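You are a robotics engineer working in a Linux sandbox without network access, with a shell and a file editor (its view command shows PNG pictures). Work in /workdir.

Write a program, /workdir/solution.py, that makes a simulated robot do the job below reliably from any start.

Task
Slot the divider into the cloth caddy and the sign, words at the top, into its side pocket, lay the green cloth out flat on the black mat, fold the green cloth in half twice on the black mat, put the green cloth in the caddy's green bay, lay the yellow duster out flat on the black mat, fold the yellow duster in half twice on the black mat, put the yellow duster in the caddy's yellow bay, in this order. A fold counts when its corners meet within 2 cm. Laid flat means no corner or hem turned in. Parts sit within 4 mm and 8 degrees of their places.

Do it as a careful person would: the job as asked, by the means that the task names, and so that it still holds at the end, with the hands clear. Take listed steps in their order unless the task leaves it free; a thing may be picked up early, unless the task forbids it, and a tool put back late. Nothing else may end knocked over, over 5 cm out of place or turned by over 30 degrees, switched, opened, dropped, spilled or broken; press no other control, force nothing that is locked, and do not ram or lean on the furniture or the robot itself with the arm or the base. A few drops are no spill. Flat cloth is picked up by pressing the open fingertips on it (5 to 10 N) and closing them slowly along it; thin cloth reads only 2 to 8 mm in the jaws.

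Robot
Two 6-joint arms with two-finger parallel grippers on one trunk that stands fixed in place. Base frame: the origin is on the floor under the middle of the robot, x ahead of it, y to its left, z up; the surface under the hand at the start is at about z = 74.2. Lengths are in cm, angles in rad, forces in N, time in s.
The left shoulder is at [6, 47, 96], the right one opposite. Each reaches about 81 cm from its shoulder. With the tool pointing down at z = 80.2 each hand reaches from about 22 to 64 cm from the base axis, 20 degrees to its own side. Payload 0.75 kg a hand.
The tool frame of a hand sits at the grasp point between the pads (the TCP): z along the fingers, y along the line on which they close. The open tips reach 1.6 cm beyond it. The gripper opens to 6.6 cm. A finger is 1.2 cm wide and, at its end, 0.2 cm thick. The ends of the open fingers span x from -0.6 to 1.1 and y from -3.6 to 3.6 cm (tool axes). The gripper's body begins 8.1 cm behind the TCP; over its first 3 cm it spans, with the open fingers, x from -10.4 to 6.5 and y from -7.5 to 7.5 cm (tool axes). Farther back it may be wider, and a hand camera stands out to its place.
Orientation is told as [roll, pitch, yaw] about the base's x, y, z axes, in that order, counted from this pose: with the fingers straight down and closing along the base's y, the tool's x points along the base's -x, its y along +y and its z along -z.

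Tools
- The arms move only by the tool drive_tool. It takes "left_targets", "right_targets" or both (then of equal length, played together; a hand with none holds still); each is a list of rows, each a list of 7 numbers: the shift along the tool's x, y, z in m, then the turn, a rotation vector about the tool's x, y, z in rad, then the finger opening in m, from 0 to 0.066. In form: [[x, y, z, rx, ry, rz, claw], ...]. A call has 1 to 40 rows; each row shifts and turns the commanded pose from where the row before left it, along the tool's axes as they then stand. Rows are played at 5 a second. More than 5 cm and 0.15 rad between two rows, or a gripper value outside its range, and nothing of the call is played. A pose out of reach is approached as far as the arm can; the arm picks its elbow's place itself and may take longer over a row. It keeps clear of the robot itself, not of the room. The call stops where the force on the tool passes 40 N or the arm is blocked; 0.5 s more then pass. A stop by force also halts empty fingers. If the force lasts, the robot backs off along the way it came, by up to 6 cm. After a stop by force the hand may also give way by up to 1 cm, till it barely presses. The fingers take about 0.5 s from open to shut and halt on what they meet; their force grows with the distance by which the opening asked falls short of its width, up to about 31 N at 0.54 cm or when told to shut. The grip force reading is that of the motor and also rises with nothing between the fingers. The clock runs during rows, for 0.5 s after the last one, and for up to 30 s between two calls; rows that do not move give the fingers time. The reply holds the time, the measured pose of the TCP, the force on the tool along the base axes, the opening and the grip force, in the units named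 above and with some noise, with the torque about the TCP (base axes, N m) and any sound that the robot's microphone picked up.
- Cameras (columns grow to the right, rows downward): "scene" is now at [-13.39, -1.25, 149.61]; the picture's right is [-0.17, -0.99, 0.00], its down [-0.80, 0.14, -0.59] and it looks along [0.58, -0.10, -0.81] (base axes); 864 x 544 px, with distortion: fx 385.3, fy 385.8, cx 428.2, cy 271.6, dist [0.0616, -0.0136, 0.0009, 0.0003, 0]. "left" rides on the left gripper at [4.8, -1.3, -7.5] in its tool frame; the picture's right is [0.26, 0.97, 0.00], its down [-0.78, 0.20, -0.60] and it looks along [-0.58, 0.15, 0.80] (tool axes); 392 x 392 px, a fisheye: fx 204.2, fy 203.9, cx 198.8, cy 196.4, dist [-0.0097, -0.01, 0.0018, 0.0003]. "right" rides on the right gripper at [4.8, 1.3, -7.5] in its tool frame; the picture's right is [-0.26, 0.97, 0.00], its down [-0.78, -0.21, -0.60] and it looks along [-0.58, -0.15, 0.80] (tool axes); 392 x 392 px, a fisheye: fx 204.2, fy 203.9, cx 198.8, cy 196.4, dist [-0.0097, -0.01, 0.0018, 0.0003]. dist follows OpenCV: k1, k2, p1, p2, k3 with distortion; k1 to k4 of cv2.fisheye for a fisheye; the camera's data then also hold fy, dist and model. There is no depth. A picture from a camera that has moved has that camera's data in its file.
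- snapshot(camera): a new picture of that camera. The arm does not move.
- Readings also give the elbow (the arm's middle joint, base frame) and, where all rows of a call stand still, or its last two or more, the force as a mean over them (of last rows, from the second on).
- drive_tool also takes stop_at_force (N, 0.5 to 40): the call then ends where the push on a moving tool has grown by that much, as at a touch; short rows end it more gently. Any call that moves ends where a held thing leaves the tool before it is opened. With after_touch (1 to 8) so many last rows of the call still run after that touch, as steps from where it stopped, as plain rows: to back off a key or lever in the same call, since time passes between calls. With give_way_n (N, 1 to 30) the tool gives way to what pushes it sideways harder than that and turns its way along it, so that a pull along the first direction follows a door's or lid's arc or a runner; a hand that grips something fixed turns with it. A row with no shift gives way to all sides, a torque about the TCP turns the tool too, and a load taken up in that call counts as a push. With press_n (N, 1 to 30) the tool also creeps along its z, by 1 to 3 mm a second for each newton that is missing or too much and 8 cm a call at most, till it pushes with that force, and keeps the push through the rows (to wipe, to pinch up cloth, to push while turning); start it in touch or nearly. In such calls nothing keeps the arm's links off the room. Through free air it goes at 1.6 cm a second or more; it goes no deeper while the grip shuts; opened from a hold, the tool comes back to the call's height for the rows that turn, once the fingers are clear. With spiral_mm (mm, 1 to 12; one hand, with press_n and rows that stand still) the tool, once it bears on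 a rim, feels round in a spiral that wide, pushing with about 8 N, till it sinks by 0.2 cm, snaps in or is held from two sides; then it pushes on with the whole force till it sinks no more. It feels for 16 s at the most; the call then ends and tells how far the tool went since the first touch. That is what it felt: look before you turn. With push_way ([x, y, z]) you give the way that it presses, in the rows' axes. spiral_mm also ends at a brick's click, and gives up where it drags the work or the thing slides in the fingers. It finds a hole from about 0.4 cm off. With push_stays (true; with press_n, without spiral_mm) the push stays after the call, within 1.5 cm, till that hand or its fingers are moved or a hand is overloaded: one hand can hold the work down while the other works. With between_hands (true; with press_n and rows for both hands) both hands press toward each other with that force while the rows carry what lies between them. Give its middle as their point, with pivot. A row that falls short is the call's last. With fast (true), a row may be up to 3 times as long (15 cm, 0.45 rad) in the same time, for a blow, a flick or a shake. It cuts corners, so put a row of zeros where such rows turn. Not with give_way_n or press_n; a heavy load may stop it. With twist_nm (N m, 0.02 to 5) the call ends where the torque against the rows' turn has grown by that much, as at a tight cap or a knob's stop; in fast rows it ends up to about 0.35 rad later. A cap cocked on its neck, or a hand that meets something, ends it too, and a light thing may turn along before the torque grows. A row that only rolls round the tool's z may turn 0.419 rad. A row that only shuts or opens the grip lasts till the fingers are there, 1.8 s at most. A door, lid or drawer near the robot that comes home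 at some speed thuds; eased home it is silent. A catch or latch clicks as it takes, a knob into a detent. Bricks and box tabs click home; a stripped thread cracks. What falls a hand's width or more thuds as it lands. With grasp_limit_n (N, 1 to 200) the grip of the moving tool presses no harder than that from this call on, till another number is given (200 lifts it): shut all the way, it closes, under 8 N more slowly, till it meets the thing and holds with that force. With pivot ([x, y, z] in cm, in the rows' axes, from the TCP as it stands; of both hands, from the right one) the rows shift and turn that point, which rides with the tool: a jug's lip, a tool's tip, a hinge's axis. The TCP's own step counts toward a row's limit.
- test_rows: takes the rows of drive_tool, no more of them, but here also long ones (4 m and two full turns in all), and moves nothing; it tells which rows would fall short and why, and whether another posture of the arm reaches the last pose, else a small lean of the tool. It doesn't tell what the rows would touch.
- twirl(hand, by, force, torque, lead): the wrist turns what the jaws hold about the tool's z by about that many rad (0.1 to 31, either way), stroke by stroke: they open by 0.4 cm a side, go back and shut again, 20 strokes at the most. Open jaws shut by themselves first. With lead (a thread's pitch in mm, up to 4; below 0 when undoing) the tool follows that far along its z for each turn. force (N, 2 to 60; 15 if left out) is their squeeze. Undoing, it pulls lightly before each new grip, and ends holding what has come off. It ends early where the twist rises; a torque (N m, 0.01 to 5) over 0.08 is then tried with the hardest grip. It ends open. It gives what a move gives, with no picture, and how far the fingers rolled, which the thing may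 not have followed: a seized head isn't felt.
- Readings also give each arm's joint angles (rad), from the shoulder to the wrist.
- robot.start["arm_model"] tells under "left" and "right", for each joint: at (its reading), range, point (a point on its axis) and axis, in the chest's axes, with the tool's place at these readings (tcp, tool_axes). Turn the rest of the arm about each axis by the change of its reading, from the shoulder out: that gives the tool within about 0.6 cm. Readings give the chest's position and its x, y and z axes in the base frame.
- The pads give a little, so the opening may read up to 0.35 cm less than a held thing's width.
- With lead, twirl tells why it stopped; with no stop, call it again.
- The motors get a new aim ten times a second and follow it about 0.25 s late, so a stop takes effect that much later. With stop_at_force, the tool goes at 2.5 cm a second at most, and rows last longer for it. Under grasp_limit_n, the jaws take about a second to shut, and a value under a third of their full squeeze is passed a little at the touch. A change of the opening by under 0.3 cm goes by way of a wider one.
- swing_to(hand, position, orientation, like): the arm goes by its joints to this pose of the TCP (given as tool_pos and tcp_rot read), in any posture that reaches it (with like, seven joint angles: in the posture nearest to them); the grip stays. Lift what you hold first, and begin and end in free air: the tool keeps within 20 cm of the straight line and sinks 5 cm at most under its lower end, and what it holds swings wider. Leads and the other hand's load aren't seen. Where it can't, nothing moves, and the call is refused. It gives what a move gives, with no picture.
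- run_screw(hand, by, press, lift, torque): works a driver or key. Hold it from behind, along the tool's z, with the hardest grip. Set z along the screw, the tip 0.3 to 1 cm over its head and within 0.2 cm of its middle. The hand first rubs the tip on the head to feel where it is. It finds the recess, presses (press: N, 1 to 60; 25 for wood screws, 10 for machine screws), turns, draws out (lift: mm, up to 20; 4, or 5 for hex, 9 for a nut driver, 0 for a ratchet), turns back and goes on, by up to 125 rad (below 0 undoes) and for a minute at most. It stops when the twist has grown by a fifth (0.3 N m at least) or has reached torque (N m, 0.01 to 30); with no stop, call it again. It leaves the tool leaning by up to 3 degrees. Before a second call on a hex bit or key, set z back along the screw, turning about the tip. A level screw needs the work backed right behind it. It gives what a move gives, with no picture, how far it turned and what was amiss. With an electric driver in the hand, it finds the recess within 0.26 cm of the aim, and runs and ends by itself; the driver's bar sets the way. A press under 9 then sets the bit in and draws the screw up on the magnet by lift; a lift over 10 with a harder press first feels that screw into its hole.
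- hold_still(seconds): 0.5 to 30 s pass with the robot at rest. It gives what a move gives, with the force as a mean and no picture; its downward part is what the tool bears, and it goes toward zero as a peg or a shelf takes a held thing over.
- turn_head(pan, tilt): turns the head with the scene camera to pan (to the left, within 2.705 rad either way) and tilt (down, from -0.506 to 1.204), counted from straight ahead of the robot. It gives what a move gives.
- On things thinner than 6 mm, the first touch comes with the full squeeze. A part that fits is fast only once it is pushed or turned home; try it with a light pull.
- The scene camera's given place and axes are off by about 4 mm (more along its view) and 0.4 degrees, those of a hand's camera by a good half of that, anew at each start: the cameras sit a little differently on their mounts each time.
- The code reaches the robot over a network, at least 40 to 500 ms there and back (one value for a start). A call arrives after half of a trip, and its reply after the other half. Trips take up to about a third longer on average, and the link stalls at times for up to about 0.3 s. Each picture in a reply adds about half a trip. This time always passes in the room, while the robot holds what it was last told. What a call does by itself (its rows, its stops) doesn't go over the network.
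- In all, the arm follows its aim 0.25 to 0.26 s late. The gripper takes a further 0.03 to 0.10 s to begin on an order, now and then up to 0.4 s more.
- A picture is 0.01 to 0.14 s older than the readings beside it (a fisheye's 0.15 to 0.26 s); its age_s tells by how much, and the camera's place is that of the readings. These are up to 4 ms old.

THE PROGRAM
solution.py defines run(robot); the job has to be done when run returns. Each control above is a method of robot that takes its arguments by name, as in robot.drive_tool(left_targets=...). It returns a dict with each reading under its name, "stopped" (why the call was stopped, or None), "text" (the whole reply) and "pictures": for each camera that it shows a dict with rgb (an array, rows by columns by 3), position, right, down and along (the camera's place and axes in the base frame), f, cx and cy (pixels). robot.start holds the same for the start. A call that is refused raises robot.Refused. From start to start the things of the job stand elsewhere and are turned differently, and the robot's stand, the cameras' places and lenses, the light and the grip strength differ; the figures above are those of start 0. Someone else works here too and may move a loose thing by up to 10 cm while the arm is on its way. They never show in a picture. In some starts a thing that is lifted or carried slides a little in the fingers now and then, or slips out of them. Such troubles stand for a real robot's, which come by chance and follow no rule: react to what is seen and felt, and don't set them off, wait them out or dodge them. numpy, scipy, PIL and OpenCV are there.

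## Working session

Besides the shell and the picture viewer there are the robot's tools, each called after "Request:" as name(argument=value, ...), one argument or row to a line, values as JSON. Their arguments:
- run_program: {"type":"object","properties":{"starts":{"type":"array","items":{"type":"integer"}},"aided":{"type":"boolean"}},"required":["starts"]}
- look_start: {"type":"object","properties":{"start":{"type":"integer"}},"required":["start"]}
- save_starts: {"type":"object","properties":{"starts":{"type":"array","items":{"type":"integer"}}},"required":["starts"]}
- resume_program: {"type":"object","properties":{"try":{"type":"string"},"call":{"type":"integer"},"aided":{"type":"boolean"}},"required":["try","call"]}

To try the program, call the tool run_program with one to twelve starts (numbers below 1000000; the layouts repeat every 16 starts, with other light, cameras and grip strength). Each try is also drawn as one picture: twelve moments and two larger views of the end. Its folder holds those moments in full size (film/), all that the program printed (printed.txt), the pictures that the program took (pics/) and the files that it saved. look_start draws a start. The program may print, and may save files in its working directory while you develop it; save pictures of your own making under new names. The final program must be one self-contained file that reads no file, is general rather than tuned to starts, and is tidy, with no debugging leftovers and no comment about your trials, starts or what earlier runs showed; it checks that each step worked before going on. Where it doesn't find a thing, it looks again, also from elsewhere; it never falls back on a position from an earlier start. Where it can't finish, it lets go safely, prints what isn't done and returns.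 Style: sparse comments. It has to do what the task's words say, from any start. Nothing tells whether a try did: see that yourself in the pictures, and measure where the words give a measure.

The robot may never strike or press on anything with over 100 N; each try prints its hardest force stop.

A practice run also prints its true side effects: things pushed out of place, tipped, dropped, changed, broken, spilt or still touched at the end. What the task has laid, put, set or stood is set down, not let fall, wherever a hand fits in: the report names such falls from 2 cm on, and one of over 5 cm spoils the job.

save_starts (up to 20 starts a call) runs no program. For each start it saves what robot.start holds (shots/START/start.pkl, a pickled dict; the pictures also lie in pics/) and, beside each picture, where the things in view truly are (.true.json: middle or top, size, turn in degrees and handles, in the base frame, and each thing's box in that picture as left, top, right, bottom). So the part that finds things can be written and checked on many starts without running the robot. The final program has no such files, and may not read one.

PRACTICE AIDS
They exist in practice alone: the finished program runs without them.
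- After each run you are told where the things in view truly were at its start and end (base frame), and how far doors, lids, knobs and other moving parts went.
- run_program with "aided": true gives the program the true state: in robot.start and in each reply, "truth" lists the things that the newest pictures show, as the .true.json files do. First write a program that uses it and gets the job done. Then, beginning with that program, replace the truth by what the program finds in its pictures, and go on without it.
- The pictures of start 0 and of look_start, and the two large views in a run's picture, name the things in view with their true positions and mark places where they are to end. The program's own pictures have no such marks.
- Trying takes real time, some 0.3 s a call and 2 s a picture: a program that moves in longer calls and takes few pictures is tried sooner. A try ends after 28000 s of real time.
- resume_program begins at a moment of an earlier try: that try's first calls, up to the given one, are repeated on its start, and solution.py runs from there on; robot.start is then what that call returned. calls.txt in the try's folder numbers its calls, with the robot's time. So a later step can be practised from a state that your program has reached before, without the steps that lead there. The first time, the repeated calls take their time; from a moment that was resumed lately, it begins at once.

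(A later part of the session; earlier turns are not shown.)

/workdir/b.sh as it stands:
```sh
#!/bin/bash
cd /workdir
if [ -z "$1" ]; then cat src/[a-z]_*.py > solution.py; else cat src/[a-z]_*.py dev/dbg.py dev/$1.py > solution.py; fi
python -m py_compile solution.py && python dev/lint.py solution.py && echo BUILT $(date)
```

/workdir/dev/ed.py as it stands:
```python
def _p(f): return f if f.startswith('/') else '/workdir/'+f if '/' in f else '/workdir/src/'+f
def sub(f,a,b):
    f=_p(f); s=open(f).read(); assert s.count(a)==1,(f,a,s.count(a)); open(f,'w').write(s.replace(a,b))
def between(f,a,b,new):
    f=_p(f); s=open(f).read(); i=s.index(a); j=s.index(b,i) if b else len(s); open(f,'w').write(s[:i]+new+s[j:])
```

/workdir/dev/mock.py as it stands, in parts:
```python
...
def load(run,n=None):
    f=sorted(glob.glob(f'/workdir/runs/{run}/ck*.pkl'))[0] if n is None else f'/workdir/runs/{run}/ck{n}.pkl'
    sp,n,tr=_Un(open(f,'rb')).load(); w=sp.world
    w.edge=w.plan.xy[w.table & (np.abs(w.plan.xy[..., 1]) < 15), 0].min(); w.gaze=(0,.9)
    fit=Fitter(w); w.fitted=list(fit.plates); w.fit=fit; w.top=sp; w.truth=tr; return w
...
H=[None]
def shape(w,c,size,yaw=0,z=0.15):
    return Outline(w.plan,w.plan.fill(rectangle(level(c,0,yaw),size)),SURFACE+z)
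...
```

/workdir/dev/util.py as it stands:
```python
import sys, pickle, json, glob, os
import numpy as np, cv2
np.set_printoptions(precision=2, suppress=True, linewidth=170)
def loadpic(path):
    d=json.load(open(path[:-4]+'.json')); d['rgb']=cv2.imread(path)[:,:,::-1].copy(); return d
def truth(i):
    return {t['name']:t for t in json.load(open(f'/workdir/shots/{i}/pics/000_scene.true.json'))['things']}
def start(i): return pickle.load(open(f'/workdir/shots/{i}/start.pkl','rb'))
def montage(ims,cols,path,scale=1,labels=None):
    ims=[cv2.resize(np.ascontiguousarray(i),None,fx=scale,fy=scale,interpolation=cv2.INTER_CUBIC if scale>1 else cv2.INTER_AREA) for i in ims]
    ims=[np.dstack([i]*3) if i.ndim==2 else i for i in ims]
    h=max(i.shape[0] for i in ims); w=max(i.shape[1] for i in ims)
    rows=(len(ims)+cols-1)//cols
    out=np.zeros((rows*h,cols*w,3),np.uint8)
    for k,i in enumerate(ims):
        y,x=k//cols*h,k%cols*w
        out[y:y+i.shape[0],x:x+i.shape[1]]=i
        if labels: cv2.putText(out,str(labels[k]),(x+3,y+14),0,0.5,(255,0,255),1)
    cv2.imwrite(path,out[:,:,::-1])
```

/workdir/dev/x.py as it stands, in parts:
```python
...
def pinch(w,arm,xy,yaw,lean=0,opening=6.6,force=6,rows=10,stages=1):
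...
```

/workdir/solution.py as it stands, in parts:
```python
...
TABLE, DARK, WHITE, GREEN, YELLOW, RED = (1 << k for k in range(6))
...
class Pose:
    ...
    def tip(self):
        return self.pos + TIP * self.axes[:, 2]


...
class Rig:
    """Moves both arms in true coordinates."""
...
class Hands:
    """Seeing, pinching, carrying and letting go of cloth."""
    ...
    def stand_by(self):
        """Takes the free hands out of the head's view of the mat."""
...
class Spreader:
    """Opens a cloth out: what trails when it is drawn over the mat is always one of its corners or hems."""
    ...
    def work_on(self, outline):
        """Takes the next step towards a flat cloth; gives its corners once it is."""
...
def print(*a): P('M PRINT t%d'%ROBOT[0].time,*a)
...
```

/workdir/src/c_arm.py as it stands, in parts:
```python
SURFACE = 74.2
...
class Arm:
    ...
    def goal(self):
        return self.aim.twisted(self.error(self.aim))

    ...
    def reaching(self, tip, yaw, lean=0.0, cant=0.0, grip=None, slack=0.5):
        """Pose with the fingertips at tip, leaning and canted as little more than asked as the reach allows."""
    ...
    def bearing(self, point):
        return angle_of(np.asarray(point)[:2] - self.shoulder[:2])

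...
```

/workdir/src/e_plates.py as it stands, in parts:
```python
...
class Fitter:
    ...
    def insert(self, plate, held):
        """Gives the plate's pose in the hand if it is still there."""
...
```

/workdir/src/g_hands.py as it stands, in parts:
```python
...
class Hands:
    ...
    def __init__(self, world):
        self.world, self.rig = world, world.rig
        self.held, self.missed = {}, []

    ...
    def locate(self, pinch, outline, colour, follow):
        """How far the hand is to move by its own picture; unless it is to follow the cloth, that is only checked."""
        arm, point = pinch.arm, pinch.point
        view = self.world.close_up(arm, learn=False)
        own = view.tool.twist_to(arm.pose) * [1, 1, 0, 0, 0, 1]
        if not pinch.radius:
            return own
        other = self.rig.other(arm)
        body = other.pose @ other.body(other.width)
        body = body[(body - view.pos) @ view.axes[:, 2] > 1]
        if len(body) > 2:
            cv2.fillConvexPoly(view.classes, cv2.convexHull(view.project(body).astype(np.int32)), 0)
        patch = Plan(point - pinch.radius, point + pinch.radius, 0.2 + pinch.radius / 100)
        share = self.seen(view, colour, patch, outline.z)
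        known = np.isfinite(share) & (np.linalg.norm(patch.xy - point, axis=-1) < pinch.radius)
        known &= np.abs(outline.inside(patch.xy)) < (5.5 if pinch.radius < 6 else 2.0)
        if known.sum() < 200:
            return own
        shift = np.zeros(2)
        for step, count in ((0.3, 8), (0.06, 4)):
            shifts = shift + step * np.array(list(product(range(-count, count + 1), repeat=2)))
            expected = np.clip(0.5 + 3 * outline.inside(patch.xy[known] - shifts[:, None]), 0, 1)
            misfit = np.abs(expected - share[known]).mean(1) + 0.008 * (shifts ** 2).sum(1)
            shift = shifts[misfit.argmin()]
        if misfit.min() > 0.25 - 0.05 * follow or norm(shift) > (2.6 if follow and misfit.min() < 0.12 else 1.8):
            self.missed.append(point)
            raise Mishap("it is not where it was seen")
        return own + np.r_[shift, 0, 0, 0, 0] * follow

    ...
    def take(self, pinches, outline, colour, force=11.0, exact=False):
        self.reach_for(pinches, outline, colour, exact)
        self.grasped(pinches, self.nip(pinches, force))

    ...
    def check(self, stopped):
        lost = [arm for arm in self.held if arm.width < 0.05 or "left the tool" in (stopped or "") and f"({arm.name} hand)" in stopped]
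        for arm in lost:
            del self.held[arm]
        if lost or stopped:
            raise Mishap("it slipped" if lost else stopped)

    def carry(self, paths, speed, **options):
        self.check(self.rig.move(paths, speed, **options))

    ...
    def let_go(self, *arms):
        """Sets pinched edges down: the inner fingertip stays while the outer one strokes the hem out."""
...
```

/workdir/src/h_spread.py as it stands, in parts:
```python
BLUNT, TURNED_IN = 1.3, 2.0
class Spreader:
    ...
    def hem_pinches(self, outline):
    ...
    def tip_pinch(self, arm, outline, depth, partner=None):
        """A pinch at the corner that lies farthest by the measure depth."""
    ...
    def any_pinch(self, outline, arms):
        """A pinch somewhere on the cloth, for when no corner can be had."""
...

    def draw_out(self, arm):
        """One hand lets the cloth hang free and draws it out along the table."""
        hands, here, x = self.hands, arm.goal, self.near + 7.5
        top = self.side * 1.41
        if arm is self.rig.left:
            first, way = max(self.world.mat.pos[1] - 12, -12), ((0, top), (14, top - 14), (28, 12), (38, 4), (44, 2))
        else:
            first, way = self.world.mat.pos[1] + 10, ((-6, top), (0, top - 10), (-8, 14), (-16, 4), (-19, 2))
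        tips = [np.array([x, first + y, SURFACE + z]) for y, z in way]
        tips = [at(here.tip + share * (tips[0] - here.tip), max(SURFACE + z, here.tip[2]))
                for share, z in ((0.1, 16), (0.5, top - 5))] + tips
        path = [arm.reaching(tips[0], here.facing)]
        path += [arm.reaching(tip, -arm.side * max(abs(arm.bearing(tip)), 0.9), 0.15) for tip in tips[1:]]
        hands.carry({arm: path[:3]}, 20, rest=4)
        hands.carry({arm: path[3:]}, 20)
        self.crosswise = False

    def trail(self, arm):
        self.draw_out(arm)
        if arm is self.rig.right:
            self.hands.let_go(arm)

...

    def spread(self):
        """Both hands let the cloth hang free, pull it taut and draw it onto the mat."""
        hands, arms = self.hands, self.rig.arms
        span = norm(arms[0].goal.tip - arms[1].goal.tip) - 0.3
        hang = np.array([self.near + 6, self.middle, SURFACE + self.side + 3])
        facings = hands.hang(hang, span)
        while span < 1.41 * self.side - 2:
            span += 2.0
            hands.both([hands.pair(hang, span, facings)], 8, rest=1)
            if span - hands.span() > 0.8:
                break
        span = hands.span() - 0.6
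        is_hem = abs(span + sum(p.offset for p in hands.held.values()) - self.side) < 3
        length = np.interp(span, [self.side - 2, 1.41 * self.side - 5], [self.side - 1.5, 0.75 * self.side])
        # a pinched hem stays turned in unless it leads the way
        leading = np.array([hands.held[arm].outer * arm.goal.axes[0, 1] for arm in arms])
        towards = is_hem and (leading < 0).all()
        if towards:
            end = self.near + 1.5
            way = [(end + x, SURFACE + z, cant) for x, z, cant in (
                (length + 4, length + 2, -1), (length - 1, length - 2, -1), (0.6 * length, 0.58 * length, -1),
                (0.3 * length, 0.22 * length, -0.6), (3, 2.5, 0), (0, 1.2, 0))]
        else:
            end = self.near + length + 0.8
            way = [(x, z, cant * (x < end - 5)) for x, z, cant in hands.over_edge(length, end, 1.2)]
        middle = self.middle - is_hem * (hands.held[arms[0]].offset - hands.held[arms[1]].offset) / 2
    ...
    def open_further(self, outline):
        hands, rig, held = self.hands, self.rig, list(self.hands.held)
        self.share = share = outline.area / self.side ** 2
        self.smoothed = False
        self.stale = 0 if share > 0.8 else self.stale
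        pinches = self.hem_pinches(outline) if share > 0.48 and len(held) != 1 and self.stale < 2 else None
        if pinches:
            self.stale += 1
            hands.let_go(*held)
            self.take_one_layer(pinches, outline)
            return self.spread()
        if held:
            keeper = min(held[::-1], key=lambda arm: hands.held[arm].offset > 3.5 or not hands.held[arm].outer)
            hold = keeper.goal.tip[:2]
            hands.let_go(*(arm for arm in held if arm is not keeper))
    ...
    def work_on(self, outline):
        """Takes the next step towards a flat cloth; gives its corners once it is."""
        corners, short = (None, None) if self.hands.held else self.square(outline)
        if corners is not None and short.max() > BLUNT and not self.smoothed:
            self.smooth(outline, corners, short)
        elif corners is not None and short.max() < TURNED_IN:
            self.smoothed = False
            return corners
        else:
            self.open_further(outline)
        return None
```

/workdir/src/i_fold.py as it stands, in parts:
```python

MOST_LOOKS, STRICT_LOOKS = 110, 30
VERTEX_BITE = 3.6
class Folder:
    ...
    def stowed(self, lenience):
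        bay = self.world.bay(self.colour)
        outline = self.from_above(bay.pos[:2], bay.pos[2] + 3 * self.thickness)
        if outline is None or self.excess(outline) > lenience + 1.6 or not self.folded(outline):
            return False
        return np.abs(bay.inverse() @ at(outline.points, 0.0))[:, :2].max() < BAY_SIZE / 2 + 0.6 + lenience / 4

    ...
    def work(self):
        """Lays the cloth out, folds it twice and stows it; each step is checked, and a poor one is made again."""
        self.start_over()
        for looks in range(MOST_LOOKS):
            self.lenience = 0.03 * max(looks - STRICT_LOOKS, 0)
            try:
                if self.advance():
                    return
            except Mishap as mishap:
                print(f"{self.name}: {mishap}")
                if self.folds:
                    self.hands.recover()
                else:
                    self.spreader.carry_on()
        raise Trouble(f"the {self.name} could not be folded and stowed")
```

View /workdir/start0/pics/000_scene.png

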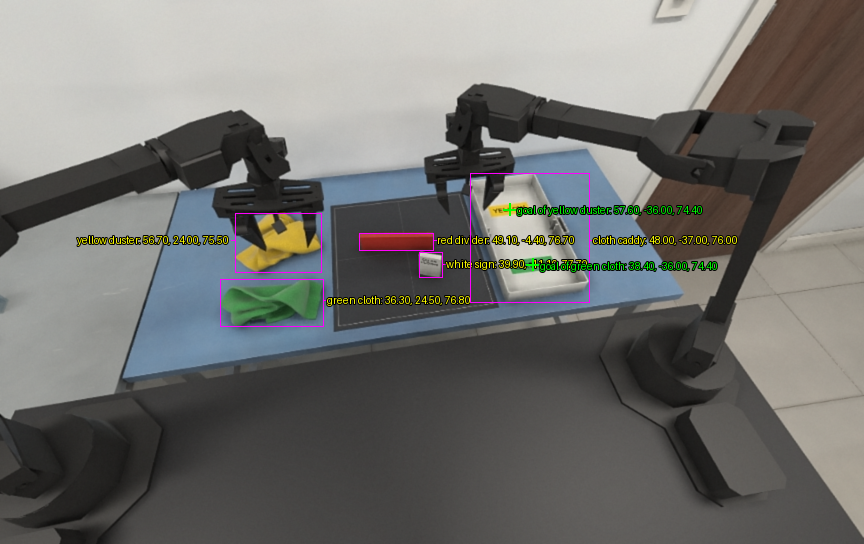

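```bash
cd /workdir && ls -d */ && ls tries 2>/dev/null | tail -15; d=$(ls -d */*096*124* 2>/dev/null | head -1); echo $d; grep -n -i "force" $d/printed.txt | head -12; sed -n 1,200p src/c_arm.py | head -330
```

```text
__pycache__/
dev/
pics/
runs/
shots/
src/
start0/
v/
runs/096_start124


SURFACE = 74.2
TIP = 1.6
OPEN = 6.6
ROW_TIME = 0.2
TRIM_LIMIT = np.array([3.0] * 3 + [0.15] * 3)


class Pose:
    """A rigid frame; for a hand also the finger opening and how hard it is to press down."""

    def __init__(self, pos, axes=np.eye(3), grip=None, push=0.0):
        self.pos, self.axes, self.grip, self.push = np.array(pos, float), np.array(axes, float), grip, push

    def __matmul__(self, other):
        if isinstance(other, Pose):
            return Pose(self.pos + self.axes @ other.pos, self.axes @ other.axes)
        return np.asarray(other, float) @ self.axes.T + self.pos

    def inverse(self):
        return Pose(-self.pos @ self.axes, self.axes.T)

    def shifted(self, by, grip=None):
        return Pose(self.pos + by, self.axes, self.grip if grip is None else grip)

    def raised(self, by, grip=None):
        return self.shifted(UP * by, grip)

    def opened(self, grip):
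        return Pose(self.pos, self.axes, grip)

    def twisted(self, twist):
        return Pose(self.pos + twist[:3], turn(twist[3:]) @ self.axes, self.grip)

    def twist_to(self, other):
        return np.r_[other.pos - self.pos, turn_of(other.axes @ self.axes.T)]

    @property
    def yaw(self):
        return angle_of(self.axes[:, 0])

    @property
    def facing(self):
        """Heading of a hand."""
        return angle_of(-left_of(self.axes[:, 1]))

    @property
    def tip(self):
        return self.pos + TIP * self.axes[:, 2]


def level(xy, z, yaw):
    return Pose(at(xy, z), turn(UP * yaw))


def hand_axes(yaw, lean=0.0, cant=0.0):
    """Fingers down and closing across the heading yaw; they lean towards that heading and cant to its left."""
    return turn(UP * yaw) @ turn([cant, 0, 0]) @ turn([0, -lean, 0]) @ POINT_DOWN


def tips_at(tip, axes, grip=None):
    return Pose(tip - TIP * axes[:, 2], axes, grip)


class Arm:
    """One arm: its reach, its command, and how its true pose differs from the read one."""

    SPREAD = np.r_[[0.04] * 6, [0.5, 0.5, 0.15], [0.2] * 3, [0.004] * 3]
    LOOSENESS = np.diag([0.08] * 3 + [0.003] * 3) ** 2
    FRICTION = np.array([4.0, 10.0, 5.5, 1.0, 1.0, 5.0]) / 1000
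    STIFFNESS = np.array([2.4, 2.4, 2.7, 1.1, 1.1, 1.1]) * 1e4

    def __init__(self, name, start):
        self.name = name
        model = start["arm_model"][name]
        points = np.array(model["point"]) + start["chest position"]
        self.shoulder = points[1]
        self.side = np.sign(self.shoulder[1])
        self.upper, self.fore = norm(points[3] - points[1]), norm(points[5] - points[3])
        self.hand = norm(np.array(model["tcp"]) + start["chest position"] - points[5])
        self.information, self.evidence = np.diag(self.SPREAD ** -2), np.zeros(len(self.SPREAD))
        self.offsets = self.evidence.copy()
        self.update(start)
        self.aim = self.sent = self.read.opened(min(self.width, OPEN))
        self.trim, self.lead = np.zeros(6), np.zeros(6)

    def update(self, reply):
        axes = Rotation.from_euler("xyz", reply[self.name + "_tcp_rot"]).as_matrix() @ POINT_DOWN
        self.read = Pose(reply[self.name + "_tool_pos"], axes)
        self.width = reply[self.name + "_grip_width"]
        self.force = np.array(reply.get(self.name + "_mean force", reply[self.name + "_force"]))

    def links(self, pose):
        wrist = pose.pos - self.hand * pose.axes[:, 2]
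        span = wrist - self.shoulder
        out, far = unit(at(span, 0.0)), norm(span)
        rise = np.arcsin(span[2] / far) + np.arccos(
            np.clip((self.upper ** 2 + far ** 2 - self.fore ** 2) / (2 * self.upper * far), -1, 1))
        return out, rise, self.shoulder + self.upper * (np.cos(rise) * out + np.sin(rise) * UP), wrist

    def roll(self, pose):
        """Angle of the last joint."""
        _, _, elbow, wrist = self.links(pose)
        hinge = unit(np.cross(wrist - elbow, pose.axes[:, 2]))
        return float(np.arctan2(hinge @ pose.axes[:, 0], hinge @ pose.axes[:, 1]))

    def slack(self, pose):
        """How far, in cm, the pose lies inside the arm's comfortable range."""
        out, rise, elbow, wrist = self.links(pose)
        fore, z = unit(wrist - elbow), pose.axes[:, 2]
        bend, hinge = np.arccos(np.clip(fore @ z, -1, 1)), unit(np.cross(fore, z))
        span = norm(wrist - self.shoulder)
        return float(min(self.upper + self.fore - 0.6 - span, span - 16, 12 * (rise - 0.19), 12 * (bend - 0.25),
                         12 * (2.1 - bend), 8 * (2.8 - abs(self.roll(pose))), 8 * (hinge @ np.cross(UP, out) - 0.2)))

    def error_basis(self, pose):
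        """Twists of the tool (first nine) and its camera (all) per unit of each unknown offset."""
        out, _, elbow, wrist = self.links(pose)
        across, fore, z = np.cross(UP, out), unit(wrist - elbow), pose.axes[:, 2]
        joints = ((UP, self.shoulder), (across, self.shoulder), (across, elbow), (fore, wrist),
                  (unit(np.cross(fore, z)), wrist), (z, wrist))
        lens = pose @ [4.8, -1.3 * self.side, -7.5]
        turns = [np.r_[np.cross(a, pose.pos - p), a] for a, p in joints + tuple((a, lens) for a in pose.axes.T)]
        shifts = [np.r_[a, 0, 0, 0] for a in (*np.eye(3), *pose.axes.T)]
        return np.array(turns[:6] + shifts + turns[6:]).T

    def error(self, read):
        return self.error_basis(read)[:, :9] @ self.offsets[:9]

    def learn(self, twist, covariance):
        basis, weight = self.error_basis(self.read), np.linalg.inv(covariance + self.LOOSENESS)
        self.information = self.information + basis.T @ weight @ basis
        self.evidence = self.evidence + basis.T @ weight @ twist
        self.offsets = np.linalg.solve(self.information, self.evidence)

    def to_read(self, pose):
        guess = pose.twisted(-self.error(pose))
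        return pose.twisted(-self.error(guess))

    @property
    def pose(self):
        return self.read.twisted(self.error(self.read))

    @property
    def goal(self):
        return self.aim.twisted(self.error(self.aim))

    def reaches(self, *poses, slack=0.0):
        error = self.error(poses[0]) if self.slack(poses[0]) > -6 else np.zeros(6)
        return all(self.slack(p.twisted(-error)) >= slack for p in poses)

    def reaching(self, tip, yaw, lean=0.0, cant=0.0, grip=None, slack=0.5):
        """Pose with the fingertips at tip, leaning and canted as little more than asked as the reach allows."""
        low = tip[2] < SURFACE + 5
        options = [(abs(l - lean) + 1.6 * abs(c - cant) + (l - lean) ** 2, l, c)
                   for l in lean + np.arange(-0.5, 1.3, 0.05) for c in cant + np.arange(-0.7, 0.75, 0.1)
                   if np.hypot(l, c) < (0.7 if low else 1.35)]
        error, best = self.error(tips_at(tip, hand_axes(yaw, lean, cant))), (-np.inf, None)
        for _, l, c in sorted(options):
            pose = tips_at(tip, hand_axes(yaw, l, c), grip)
            room = self.slack(pose.twisted(-error))
            if room >= slack:
                return pose
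            best = max(best, (room, pose), key=lambda b: b[0])
        return best[1]

    def bearing(self, point):
        return angle_of(np.asarray(point)[:2] - self.shoulder[:2])

    def between(self, a, b, share):
        """Pose on the way from a to b, turning the way that the last joint allows."""
        turning = wrap(angle_of(b.axes[:, 1]) - angle_of(a.axes[:, 1]))
        if abs(turning) > 1.0 and min(-a.axes[2, 2], -b.axes[2, 2]) > 0.4:
            expected = self.roll(a) - self.roll(b) + wrap(self.bearing(b.pos) - self.bearing(a.pos))
            turning = expected + wrap(turning - expected)
        rest = turn_of(turn(-UP * turning) @ b.axes @ a.axes.T)
        return Pose(a.pos + share * (b.pos - a.pos), turn(UP * turning * share) @ turn(rest * share) @ a.axes,
                    a.grip + share * (b.grip - a.grip)), abs(turning) + norm(rest)

    def overcome(self, twist, pose):
        """Leads each joint's command by its friction, the way that it is to move."""
        jacobian = self.error_basis(pose)[:, :6]
        if pose.push:
            # the joints are wound up so that the fingertips press straight down and do not skid
            self.lead = np.zeros(6)
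            return jacobian @ (jacobian[2] * -pose.push / self.STIFFNESS)
        step = np.linalg.solve(jacobian, twist)
        self.lead = np.clip(self.lead + 5 * np.sign(step) * np.maximum(np.abs(step) - 3e-4, 0), -self.FRICTION, self.FRICTION)
        return jacobian @ self.lead

    def row_to(self, pose):
        command = pose.twisted(self.trim + self.overcome(self.aim.twist_to(pose), pose))
        shift, spin = (command.pos - self.sent.pos) @ self.sent.axes, turn_of(self.sent.axes.T @ command.axes)
        shift, spin = shift * min(1.0, 4.95 / max(norm(shift), 1e-9)), spin * min(1.0, 0.148 / max(norm(spin), 1e-9))
        self.aim, self.sent = pose, self.sent @ Pose(shift, turn(spin))
        return [float(v) for v in (*(shift / 100), *spin, np.clip(pose.grip, 0, OPEN) / 100)]

    def resume(self, sent):
        self.sent, self.aim = sent, self.read.opened(self.aim.grip)
```

```bash
cd /workdir && ls runs/096_start124 | head -20; grep -n -i "force\|passed\|block" runs/096_start124/log.txt | cut -c1-220 | head -20; sed -n 200,321p src/c_arm.py
```

```text
calls.txt
d0080_001_look.png
d0090_002_look.png
d0106_003_look.png
d0135_004_look.png
d0152_005_look.png
d0167_006_look.png
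d0192_007_look.png
d0194_008_f2h.png
d0196_009_look.png
d0207_010_look.png
d0219_011_look.png
d0236_012_look.png
d0240_013_look.png
d0250_014_look.png
d0265_015_look.png
d0271_016_look.png
d0283_017_look.png
d0297_018_look.png
d0305_019_look.png
156:   ! 463 886.9 ['stopped in row 3 (left hand): the force on the tool passed its limit at 40 N (the readings are from after the stop); the commanded pose is now the measured one'] 
157:M PRINT t886 green cloth: stopped in row 3 (left hand): the force on the tool passed its limit at 40 N (the readings are from after the stop); the commanded pose is now the measured one
158:   ! 464 889.0 ['stopped in row 8 (right hand): the force on the tool passed its limit at 43 N (the readings are from after the stop); the commanded pose is now the measured one'] 
159:   ! 465 890.4 ['stopped in row 4 (right hand): the force on the tool passed its limit at 40 N (the readings are from after the stop); the commanded pose is now the measured one'] 
179:   ! 500 971.0 ['stopped in row 6 (left hand): the force on the tool passed its limit at 52 N (the readings are from after the stop); the commanded pose is now the measured one'] 
180:M PRINT t971 green cloth: stopped in row 6 (left hand): the force on the tool passed its limit at 52 N (the readings are from after the stop); the commanded pose is now the measured one
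183:   ! 502 974.0 ['stopped in row 4 (left hand): the force on the tool passed its limit at 48 N (the readings are from after the stop); the commanded pose is now the measured one'] 
184:   ! 504 976.3 ['stopped in row 4 (left hand): the force on the tool passed its limit at 40 N (the readings are from after the stop); the commanded pose is now the measured one'] 
185:   ! 505 977.7 ['stopped in row 4 (left hand): the force on the tool passed its limit at 40 N (the readings are from after the stop); the commanded pose is now the measured one'] 
197:   ! 541 1039.8 ['stopped in row 6 (right hand): the force on the tool passed its limit at 40 N (the readings are from after the stop); the commanded pose is now the measured one'] 
198:M PRINT t1039 green cloth: stopped in row 6 (right hand): the force on the tool passed its limit at 40 N (the readings are from after the stop); the commanded pose is now the measured one
200:   ! 542 1041.2 ['stopped in row 4 (right hand): the force on the tool passed its limit at 40 N (the readings are from after the stop); the commanded pose is now the measured one'] 
201:   ! 543 1042.6 ['stopped in row 4 (right hand): the force on the tool passed its limit at 40 N (the readings are from after the stop); the commanded pose is now the measured one'] 
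215:   ! 569 1091.3 ['stopped in row 5 (right hand): the force on the tool passed its limit at 40 N (the readings are from after the stop); the commanded pose is now the measured one'] 
216:M PRINT t1091 green cloth: stopped in row 5 (right hand): the force on the tool passed its limit at 40 N (the readings are from after the stop); the commanded pose is now the measured one
218:   ! 570 1093.0 ['stopped in row 5 (right hand): the force on the tool passed its limit at 48 N (the readings are from after the stop) (hand on the other arm); the commanded pose is now the measured one'] 
219:   ! 571 1094.5 ['stopped in row 4 (left hand): the force on the tool passed its limit at 40 N (the readings are from after the stop); the commanded pose is now the measured one'] 
227:   ! 586 1125.7 ['stopped in row 5 (right hand): the force on the tool passed its limit at 40 N (the readings are from after the stop); the commanded pose is now the measured one'] 
228:M PRINT t1125 green cloth: stopped in row 5 (right hand): the force on the tool passed its limit at 40 N (the readings are from after the stop); the commanded pose is now the measured one
230:   ! 587 1127.0 ['stopped in row 3 (right hand): the force on the tool passed its limit at 56 N (the readings are from after the stop); the commanded pose is now the measured one'] 
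        self.sent, self.aim = sent, self.read.opened(self.aim.grip)

    def body(self, grip):
        """Points on the outside of the hand, in the tool's frame."""
        fingers = [[x, side * (grip / 2 + y), z] for side in (-1, 1) for z, wide, thick in
                   ((TIP, 0.6, 0.2), (0, 0.8, 1.0), (-1.5, 1.0, 1.8), (-3, 1.3, 3.2), (-4.5, 1.8, 4.2), (-6.5, 2.0, 4.2))
                   for x in (-wide, wide) for y in (0, thick)]
        rail = [[x, y, z] for x in (-3.5, 3.5) for y in np.linspace(-7.5, 7.5, 7) for z in (-8.1, -11.5)]
        camera = [[x, y - 1.3 * self.side, z] for x in (3.5, 6.5) for y in (-1.4, 1.4) for z in (-6.4, -9)]
        bracket = [[x, y, z] for x in (-7, -10.6) for y in (-3, 0, 3) for z in (-8.1, -11, -14)]
        wrist = [[x, y, z] for x in (-3, 3) for y in (-3.5, 3.5) for z in (-15, -19, -23)]
        return np.array(fingers + rail + camera + bracket + wrist)


class Rig:
    """Moves both arms in true coordinates."""

    def __init__(self, robot):
        self.robot = robot
        self.left, self.right = Arm("left", robot.start), Arm("right", robot.start)
        self.arms = (self.left, self.right)
        self.reply = robot.start

    def other(self, arm):
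        return self.right if arm is self.left else self.left

    def note(self, reply):
        self.reply = reply
        for arm in self.arms:
            arm.update(reply)

    def play(self, paths, **options):
        """Plays lists of read poses as rows; gives the reason if it was stopped."""
        first, count, skip = 0, max(len(p) for p in paths.values()), 0
        while first < count:
            rows, trails = {}, {}
            for arm, path in paths.items():
                rows[arm.name + "_targets"], trails[arm] = [], [(arm.sent, arm.aim)]
                for pose in path[first:first + 40]:
                    rows[arm.name + "_targets"].append(arm.row_to(pose))
                    trails[arm].append((arm.sent, arm.aim))
            try:
                self.note(self.robot.drive_tool(**rows, **options))
            except self.robot.Refused as refusal:
                for arm, trail in trails.items():
                    arm.sent, arm.aim = trail[0]
                return f"refused: {refusal}"
            stopped, played = self.reply["stopped"], min(count - first, 40)
            short = re.findall(r"(\w+) hand out of reach.*?row (\d+)", self.reply["text"])
            ends = re.findall(r"row (\d+)", stopped or "")[:1] or [number for _, number in short]
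            row = min([played] + [max(int(number), 1) for number in ends])
            for arm, trail in trails.items():
                arm.sent, arm.aim = trail[row]
                if stopped and "row's line" in stopped:
                    way = unit(arm.sent.pos - trail[row - 1][0].pos)
                    arm.resume(arm.sent.shifted(way * ((arm.read.pos - arm.sent.pos) @ way)))
                elif stopped or arm.name in dict(short):
                    arm.resume(arm.read)
                elif "press_n" in options:
                    way = arm.sent.axes @ options["push_way"]
                    arm.resume(arm.sent.shifted(way * ((arm.read.pos - arm.sent.pos) @ way + 0.4)))
            if stopped:
                return stopped
            # a row that falls short ends the call; the rest of the way is taken up a little farther on
            skip += row < played
            first = min(first + row + skip, count - 1) if row < played else first + row
        return None

    def press(self, paths, force, **options):
        """Plays the paths while the hands press down."""
        way = unit(sum(-UP @ arm.sent.axes for arm in paths))
        return self.play(paths, press_n=force, push_way=[float(v) for v in way], **options)

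    def move(self, paths, speed=20.0, grip_speed=12.0, rest=0, **options):
        """Moves hands together through equally many true poses; speed (cm/s) may be given per leg."""
        paths = {arm: [p] if isinstance(p, Pose) else list(p) for arm, p in paths.items()}
        legs = max(len(p) for p in paths.values())
        steps = {arm: [arm.aim] for arm in paths}
        for leg, pace in enumerate(np.broadcast_to(speed, legs)):
            ends, count = {}, 1
            for arm, path in paths.items():
                a, b = steps[arm][-1], arm.to_read(path[min(leg, len(path) - 1)])
                ends[arm] = a, b.opened(a.grip if b.grip is None else b.grip)
                count = max(count, norm(b.pos - a.pos) / (pace * ROW_TIME), arm.between(*ends[arm], 0)[1] / 0.13,
                            abs(ends[arm][1].grip - a.grip) / (grip_speed * ROW_TIME))
            count = int(np.ceil(count))
            for arm, (a, b) in ends.items():
                steps[arm] += [arm.between(a, b, k / count)[0] for k in range(1, count + 1)]
        return self.play({arm: s[1:] + [s[-1]] * rest for arm, s in steps.items()}, **options)

    def settle(self, *arms, within=0.2, angle=0.025, rounds=3, weights=(1, 1, 1)):
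        """Trims the command in free air until the hands rest where they are aimed."""
        for _ in range(rounds):
            paths = {}
            for arm in arms:
                miss = arm.read.twist_to(arm.aim)
                if norm(miss[:3] * weights) > within or norm(miss[3:]) > angle:
                    miss *= min(0.8, 1.5 / max(norm(miss[:3]), 1e-6), 0.1 / max(norm(miss[3:]), 1e-6))
                    arm.trim = np.clip(arm.trim + miss, -TRIM_LIMIT, TRIM_LIMIT)
                    arm.overcome(miss, arm.aim)
                    paths[arm] = [arm.aim] * 2
            if not paths or self.play(paths):
                break

    def grip(self, openings, speed=12.0, rest=1, **options):
        count = max(int(np.ceil(abs(o - arm.aim.grip) / (speed * ROW_TIME))) for arm, o in openings.items())
        return self.play({arm: [arm.aim.opened(g) for g in np.r_[np.linspace(arm.aim.grip, o, count + 1)[1:], [o] * rest]]
                          for arm, o in openings.items()}, **options)

    def parked(self, arm):
        return Pose(at(arm.shoulder + [21, -3 * arm.side, 0], SURFACE + 28), hand_axes(0.0), OPEN)

    def park(self, *arms):
        paths = {}
        for arm in arms or self.arms:
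            here, home = arm.goal, self.parked(arm)
            if norm(here.pos - home.pos) > 3:
                inward = unit(at(arm.shoulder - here.pos, 0.0))
                rise = max(SURFACE + 16 - here.pos[2], 0.0)
                paths[arm] = [here.raised(rise / 2), here.shifted(UP * rise + inward * rise / 3), home]
        if paths:
            self.move(paths, 22)
```

```bash
cd /workdir && cat > /tmp/e.py <<'EOF'
import sys
sys.path.insert(0, 'dev')
from ed import sub
g, h, i = 'src/g_hands.py', 'src/h_spread.py', 'src/i_fold.py'
sub(g, 'self.held, self.missed = {}, []', 'self.held, self.missed, self.strains = {}, [], 0')
sub(g, '        if not pinch.radius:\n            return own', '        if not pinch.radius or len(self.missed) > 3:\n            return own')
sub(g, '''            del self.held[arm]
        if lost or stopped:''', '''            del self.held[arm]
        self.strains += "passed its limit" in (stopped or "")
        if lost or stopped:''')
sub(h, 'def draw_out(self, arm):', 'def draw_out(self, arm, far=44):')
sub(h, '((0, top), (14, top - 14), (28, 12), (38, 4), (44, 2))', '((0, top), (0.32 * far, top - 14), (0.64 * far, 12), (far - 6, 4), (far, 2))')
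sub(h, '''                self.draw_out(arm)
                outline, hold''', '''                self.draw_out(arm, 28)
                outline, hold''')
sub(h, '''    def spread(self):
''', '''    def drag_off(self, outline):
        """Frees a cloth that clings to the mat by drawing it off sideways."""
        hands, arm = self.hands, self.rig.left
        hands.let_go(*hands.held)
        hands.take([self.tip_pinch(arm, outline, lambda xy: xy[1]) or self.any_pinch(outline, [arm])], outline, self.colour)
        hands.strains, facing = 0, arm.goal.facing - arm.bearing(arm.goal.tip)
        tips = [np.array([self.near + 7.5, y, SURFACE + 4]) for y in (22, 36, 50)]
        hands.carry({arm: [arm.reaching(tip, facing + arm.bearing(tip)) for tip in tips]}, 10)
        self.trail(arm)

    def spread(self):
''')
sub(h, '''        towards = is_hem and (leading < 0).all()
''', '''        # a cloth that keeps falling into the same creases is turned over
        towards = is_hem and (leading < 0).all() and self.stale != 3
''')
sub(h, '''        self.stale = 0 if share > 0.8 else self.stale
        pinches = self.hem_pinches(outline) if share > 0.48 and len(held) != 1 and self.stale < 2 else None
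''', '''        promising = share > 0.48 and len(held) != 1 and self.stale < (4 if share > 0.8 else 2)
        pinches = self.hem_pinches(outline) if promising else None
''')
sub(h, '''        if corners is not None and short.max() > BLUNT and not self.smoothed:
''', '''        if self.hands.strains > 2:
            self.drag_off(outline)
        elif corners is not None and short.max() > BLUNT and not self.smoothed:
''')
sub(h, '''            self.smoothed = False
            return corners''', '''            self.smoothed, self.stale = False, 0
            return corners''')
sub(i, 'MOST_LOOKS, STRICT_LOOKS = 110, 30', 'MOST_LOOKS, STRICT_LOOKS = 70, 35')
sub(i, 'self.lenience = 0.03 * max(looks - STRICT_LOOKS, 0)', 'self.lenience = 0.45 + 0.05 * max(looks - STRICT_LOOKS, 0)')
sub(i, 'lenience + 1.6 or', 'lenience + 1.2 or')
sub(i, 'BAY_SIZE / 2 + 0.6 + lenience / 4', 'BAY_SIZE / 2 + 1.5')
EOF
python /tmp/e.py && ./b.sh && sed -n '/def spread/,/if towards/p' src/h_spread.py && cat dev/t_m.py | head -60 && timeout 300 python dev/t_m.py 2>&1 | tail -20
```

```text
BUILT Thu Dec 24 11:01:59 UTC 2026
    def spread(self):
        """Both hands let the cloth hang free, pull it taut and draw it onto the mat."""
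        hands, arms = self.hands, self.rig.arms
        span = norm(arms[0].goal.tip - arms[1].goal.tip) - 0.3
        hang = np.array([self.near + 6, self.middle, SURFACE + self.side + 3])
        facings = hands.hang(hang, span)
        while span < 1.41 * self.side - 2:
            span += 2.0
            hands.both([hands.pair(hang, span, facings)], 8, rest=1)
            if span - hands.span() > 0.8:
                break
        span = hands.span() - 0.6
        is_hem = abs(span + sum(p.offset for p in hands.held.values()) - self.side) < 3
        length = np.interp(span, [self.side - 2, 1.41 * self.side - 5], [self.side - 1.5, 0.75 * self.side])
        # a pinched hem stays turned in unless it leads the way
        leading = np.array([hands.held[arm].outer * arm.goal.axes[0, 1] for arm in arms])
        # a cloth that keeps falling into the same creases is turned over
        towards = is_hem and (leading < 0).all() and self.stale != 3
        if towards:
exec(open('/workdir/dev/mock.py').read())
Rig.settle=lambda *a,**k:None
for run,dy in (('025_start34',0),('025_start48',-1.5),('025_start40',0)):
  for colour in (GREEN,YELLOW):
    g=colour==GREEN
    w=load(run); w.mat=w.mat.shifted([0,dy,0]); w.caddy=w.caddy.shifted([0,dy,0]); h=H[0]=Hands(w); sp=Spreader(h,colour,28.0,0.3 if colour==GREEN else 0.15); f=Folder('c',sp,w.fit); my=w.mat.pos[1]
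    print('==',run,colour,w.mat.pos)
    o=shape(w,(44.3,sp.middle),(28,28),0.03)
    h.stand_by(); f.fold_once(o,f.middle_pinches(sp.square(o)[0])); y=(w.rig.left.goal.tip[1]+w.rig.right.goal.tip[1])/2; x=w.rig.left.goal.tip[0]
    h.stand_by(); f.fold_again(shape(w,(x-5.7-0.2*g,y+0.3),(14.5+0.5*g,28),0.02)); y=(w.rig.left.goal.tip[1]+w.rig.right.goal.tip[1])/2
    x=w.rig.right.goal.tip[0]
    o=shape(w,(x-4,y-0.3),(15.6,14.8) if g else (14.5,14.2)); h.stand_by(); p,_=f.way_into_bay(o,w.rig.right); print('way',w.bay(colour).inverse()@p[-1].tip,h.room(w.rig.right,p[-1])); f.stow(o)
    if g:
      for arm in w.rig.arms:
        print('unhook',arm.name)
        h.stand_by(); h.insist({arm:arm.goal.raised(12)},15)
        h.watch=lambda:None
        h.find=lambda *a:shape(w,arm.goal.tip[:2]-[0,arm.side*15],(10,32),0.05)
        sp.unhook(arm); h.let_go(*h.held)
    w.rig.park()
unhook right
== 025_start34 16 [47.42  3.94 74.2 ]
   BAD 17 {'right slack': 0.2, 'gap': 0.3} [array([28.25, -0.2 , 79.35]), array([42.35,  0.16, 79.35])] ['carry', 'hover', 'fold_again']
way [ 4.74 -6.01  1.6 ] 0.8016336585890925
== 025_start48 8 [48.32 -6.8  74.2 ]
   BAD 16 {'gap': 0.2} [array([29.76, -4.64, 79.5 ]), array([43.86, -4.18, 79.5 ])] ['carry', 'hover', 'fold_again']
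way [ 4.74 -5.19  1.9 ] 1.0269014985258187
unhook left
unhook right
== 025_start48 16 [48.32 -6.8  74.2 ]
   BAD 16 {'gap': 0.3} [array([29.75, -4.26, 79.35]), array([43.85, -3.91, 79.35])] ['carry', 'hover', 'fold_again']
way [ 4.74 -6.01  1.6 ] 0.8016336585890882
== 025_start40 8 [46.97 -0.59 74.2 ]
   BAD 26 {'right slack': 0.1} [array([35.97, 36.  , 93.2 ]), array([ 35.97, -36.  ,  93.2 ])] ['carry', 'hover', 'stand_by']
way [ 4.74 -5.44  1.9 ] 1.026901498525832
unhook left
unhook right
== 025_start40 16 [46.97 -0.59 74.2 ]
   BAD 26 {'right slack': 0.1} [array([35.97, 36.  , 93.2 ]), array([ 35.97, -36.  ,  93.2 ])] ['carry', 'hover', 'stand_by']
way [ 4.74 -6.01  1.6 ] 0.8016336585890903
```

```bash
cd /workdir && cat > dev/t_d.py <<'EOF'
exec(open('/workdir/dev/mock.py').read())
Rig.settle=lambda *a,**k:None
for run in ('025_start34','025_start48'):
    w=load(run); h=H[0]=Hands(w); sp=Spreader(h,GREEN,28.0,0.3)
    for yaw in (0.03,0.7):
        o=shape(w,(44.3,sp.middle),(20,18),yaw); h.stand_by(); h.strains=3
        print(run,yaw,sp.work_on(o),h.strains,w.rig.left.goal.tip.round(1)); h.let_go(*h.held)
EOF
timeout 100 python dev/t_d.py 2>&1 | tail; grep -c "" solution.py; grep -n "dbg\|X\.\|open(" solution.py | head
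```

```text
025_start34 0.03 None 0 [37.4 35.9 76.2]
025_start34 0.7 None 0 [37.4 35.9 76.2]
025_start48 0.03 None 0 [38.3 32.  76.2]
025_start48 0.7 None 0 [38.3 32.  76.2]
2253
```

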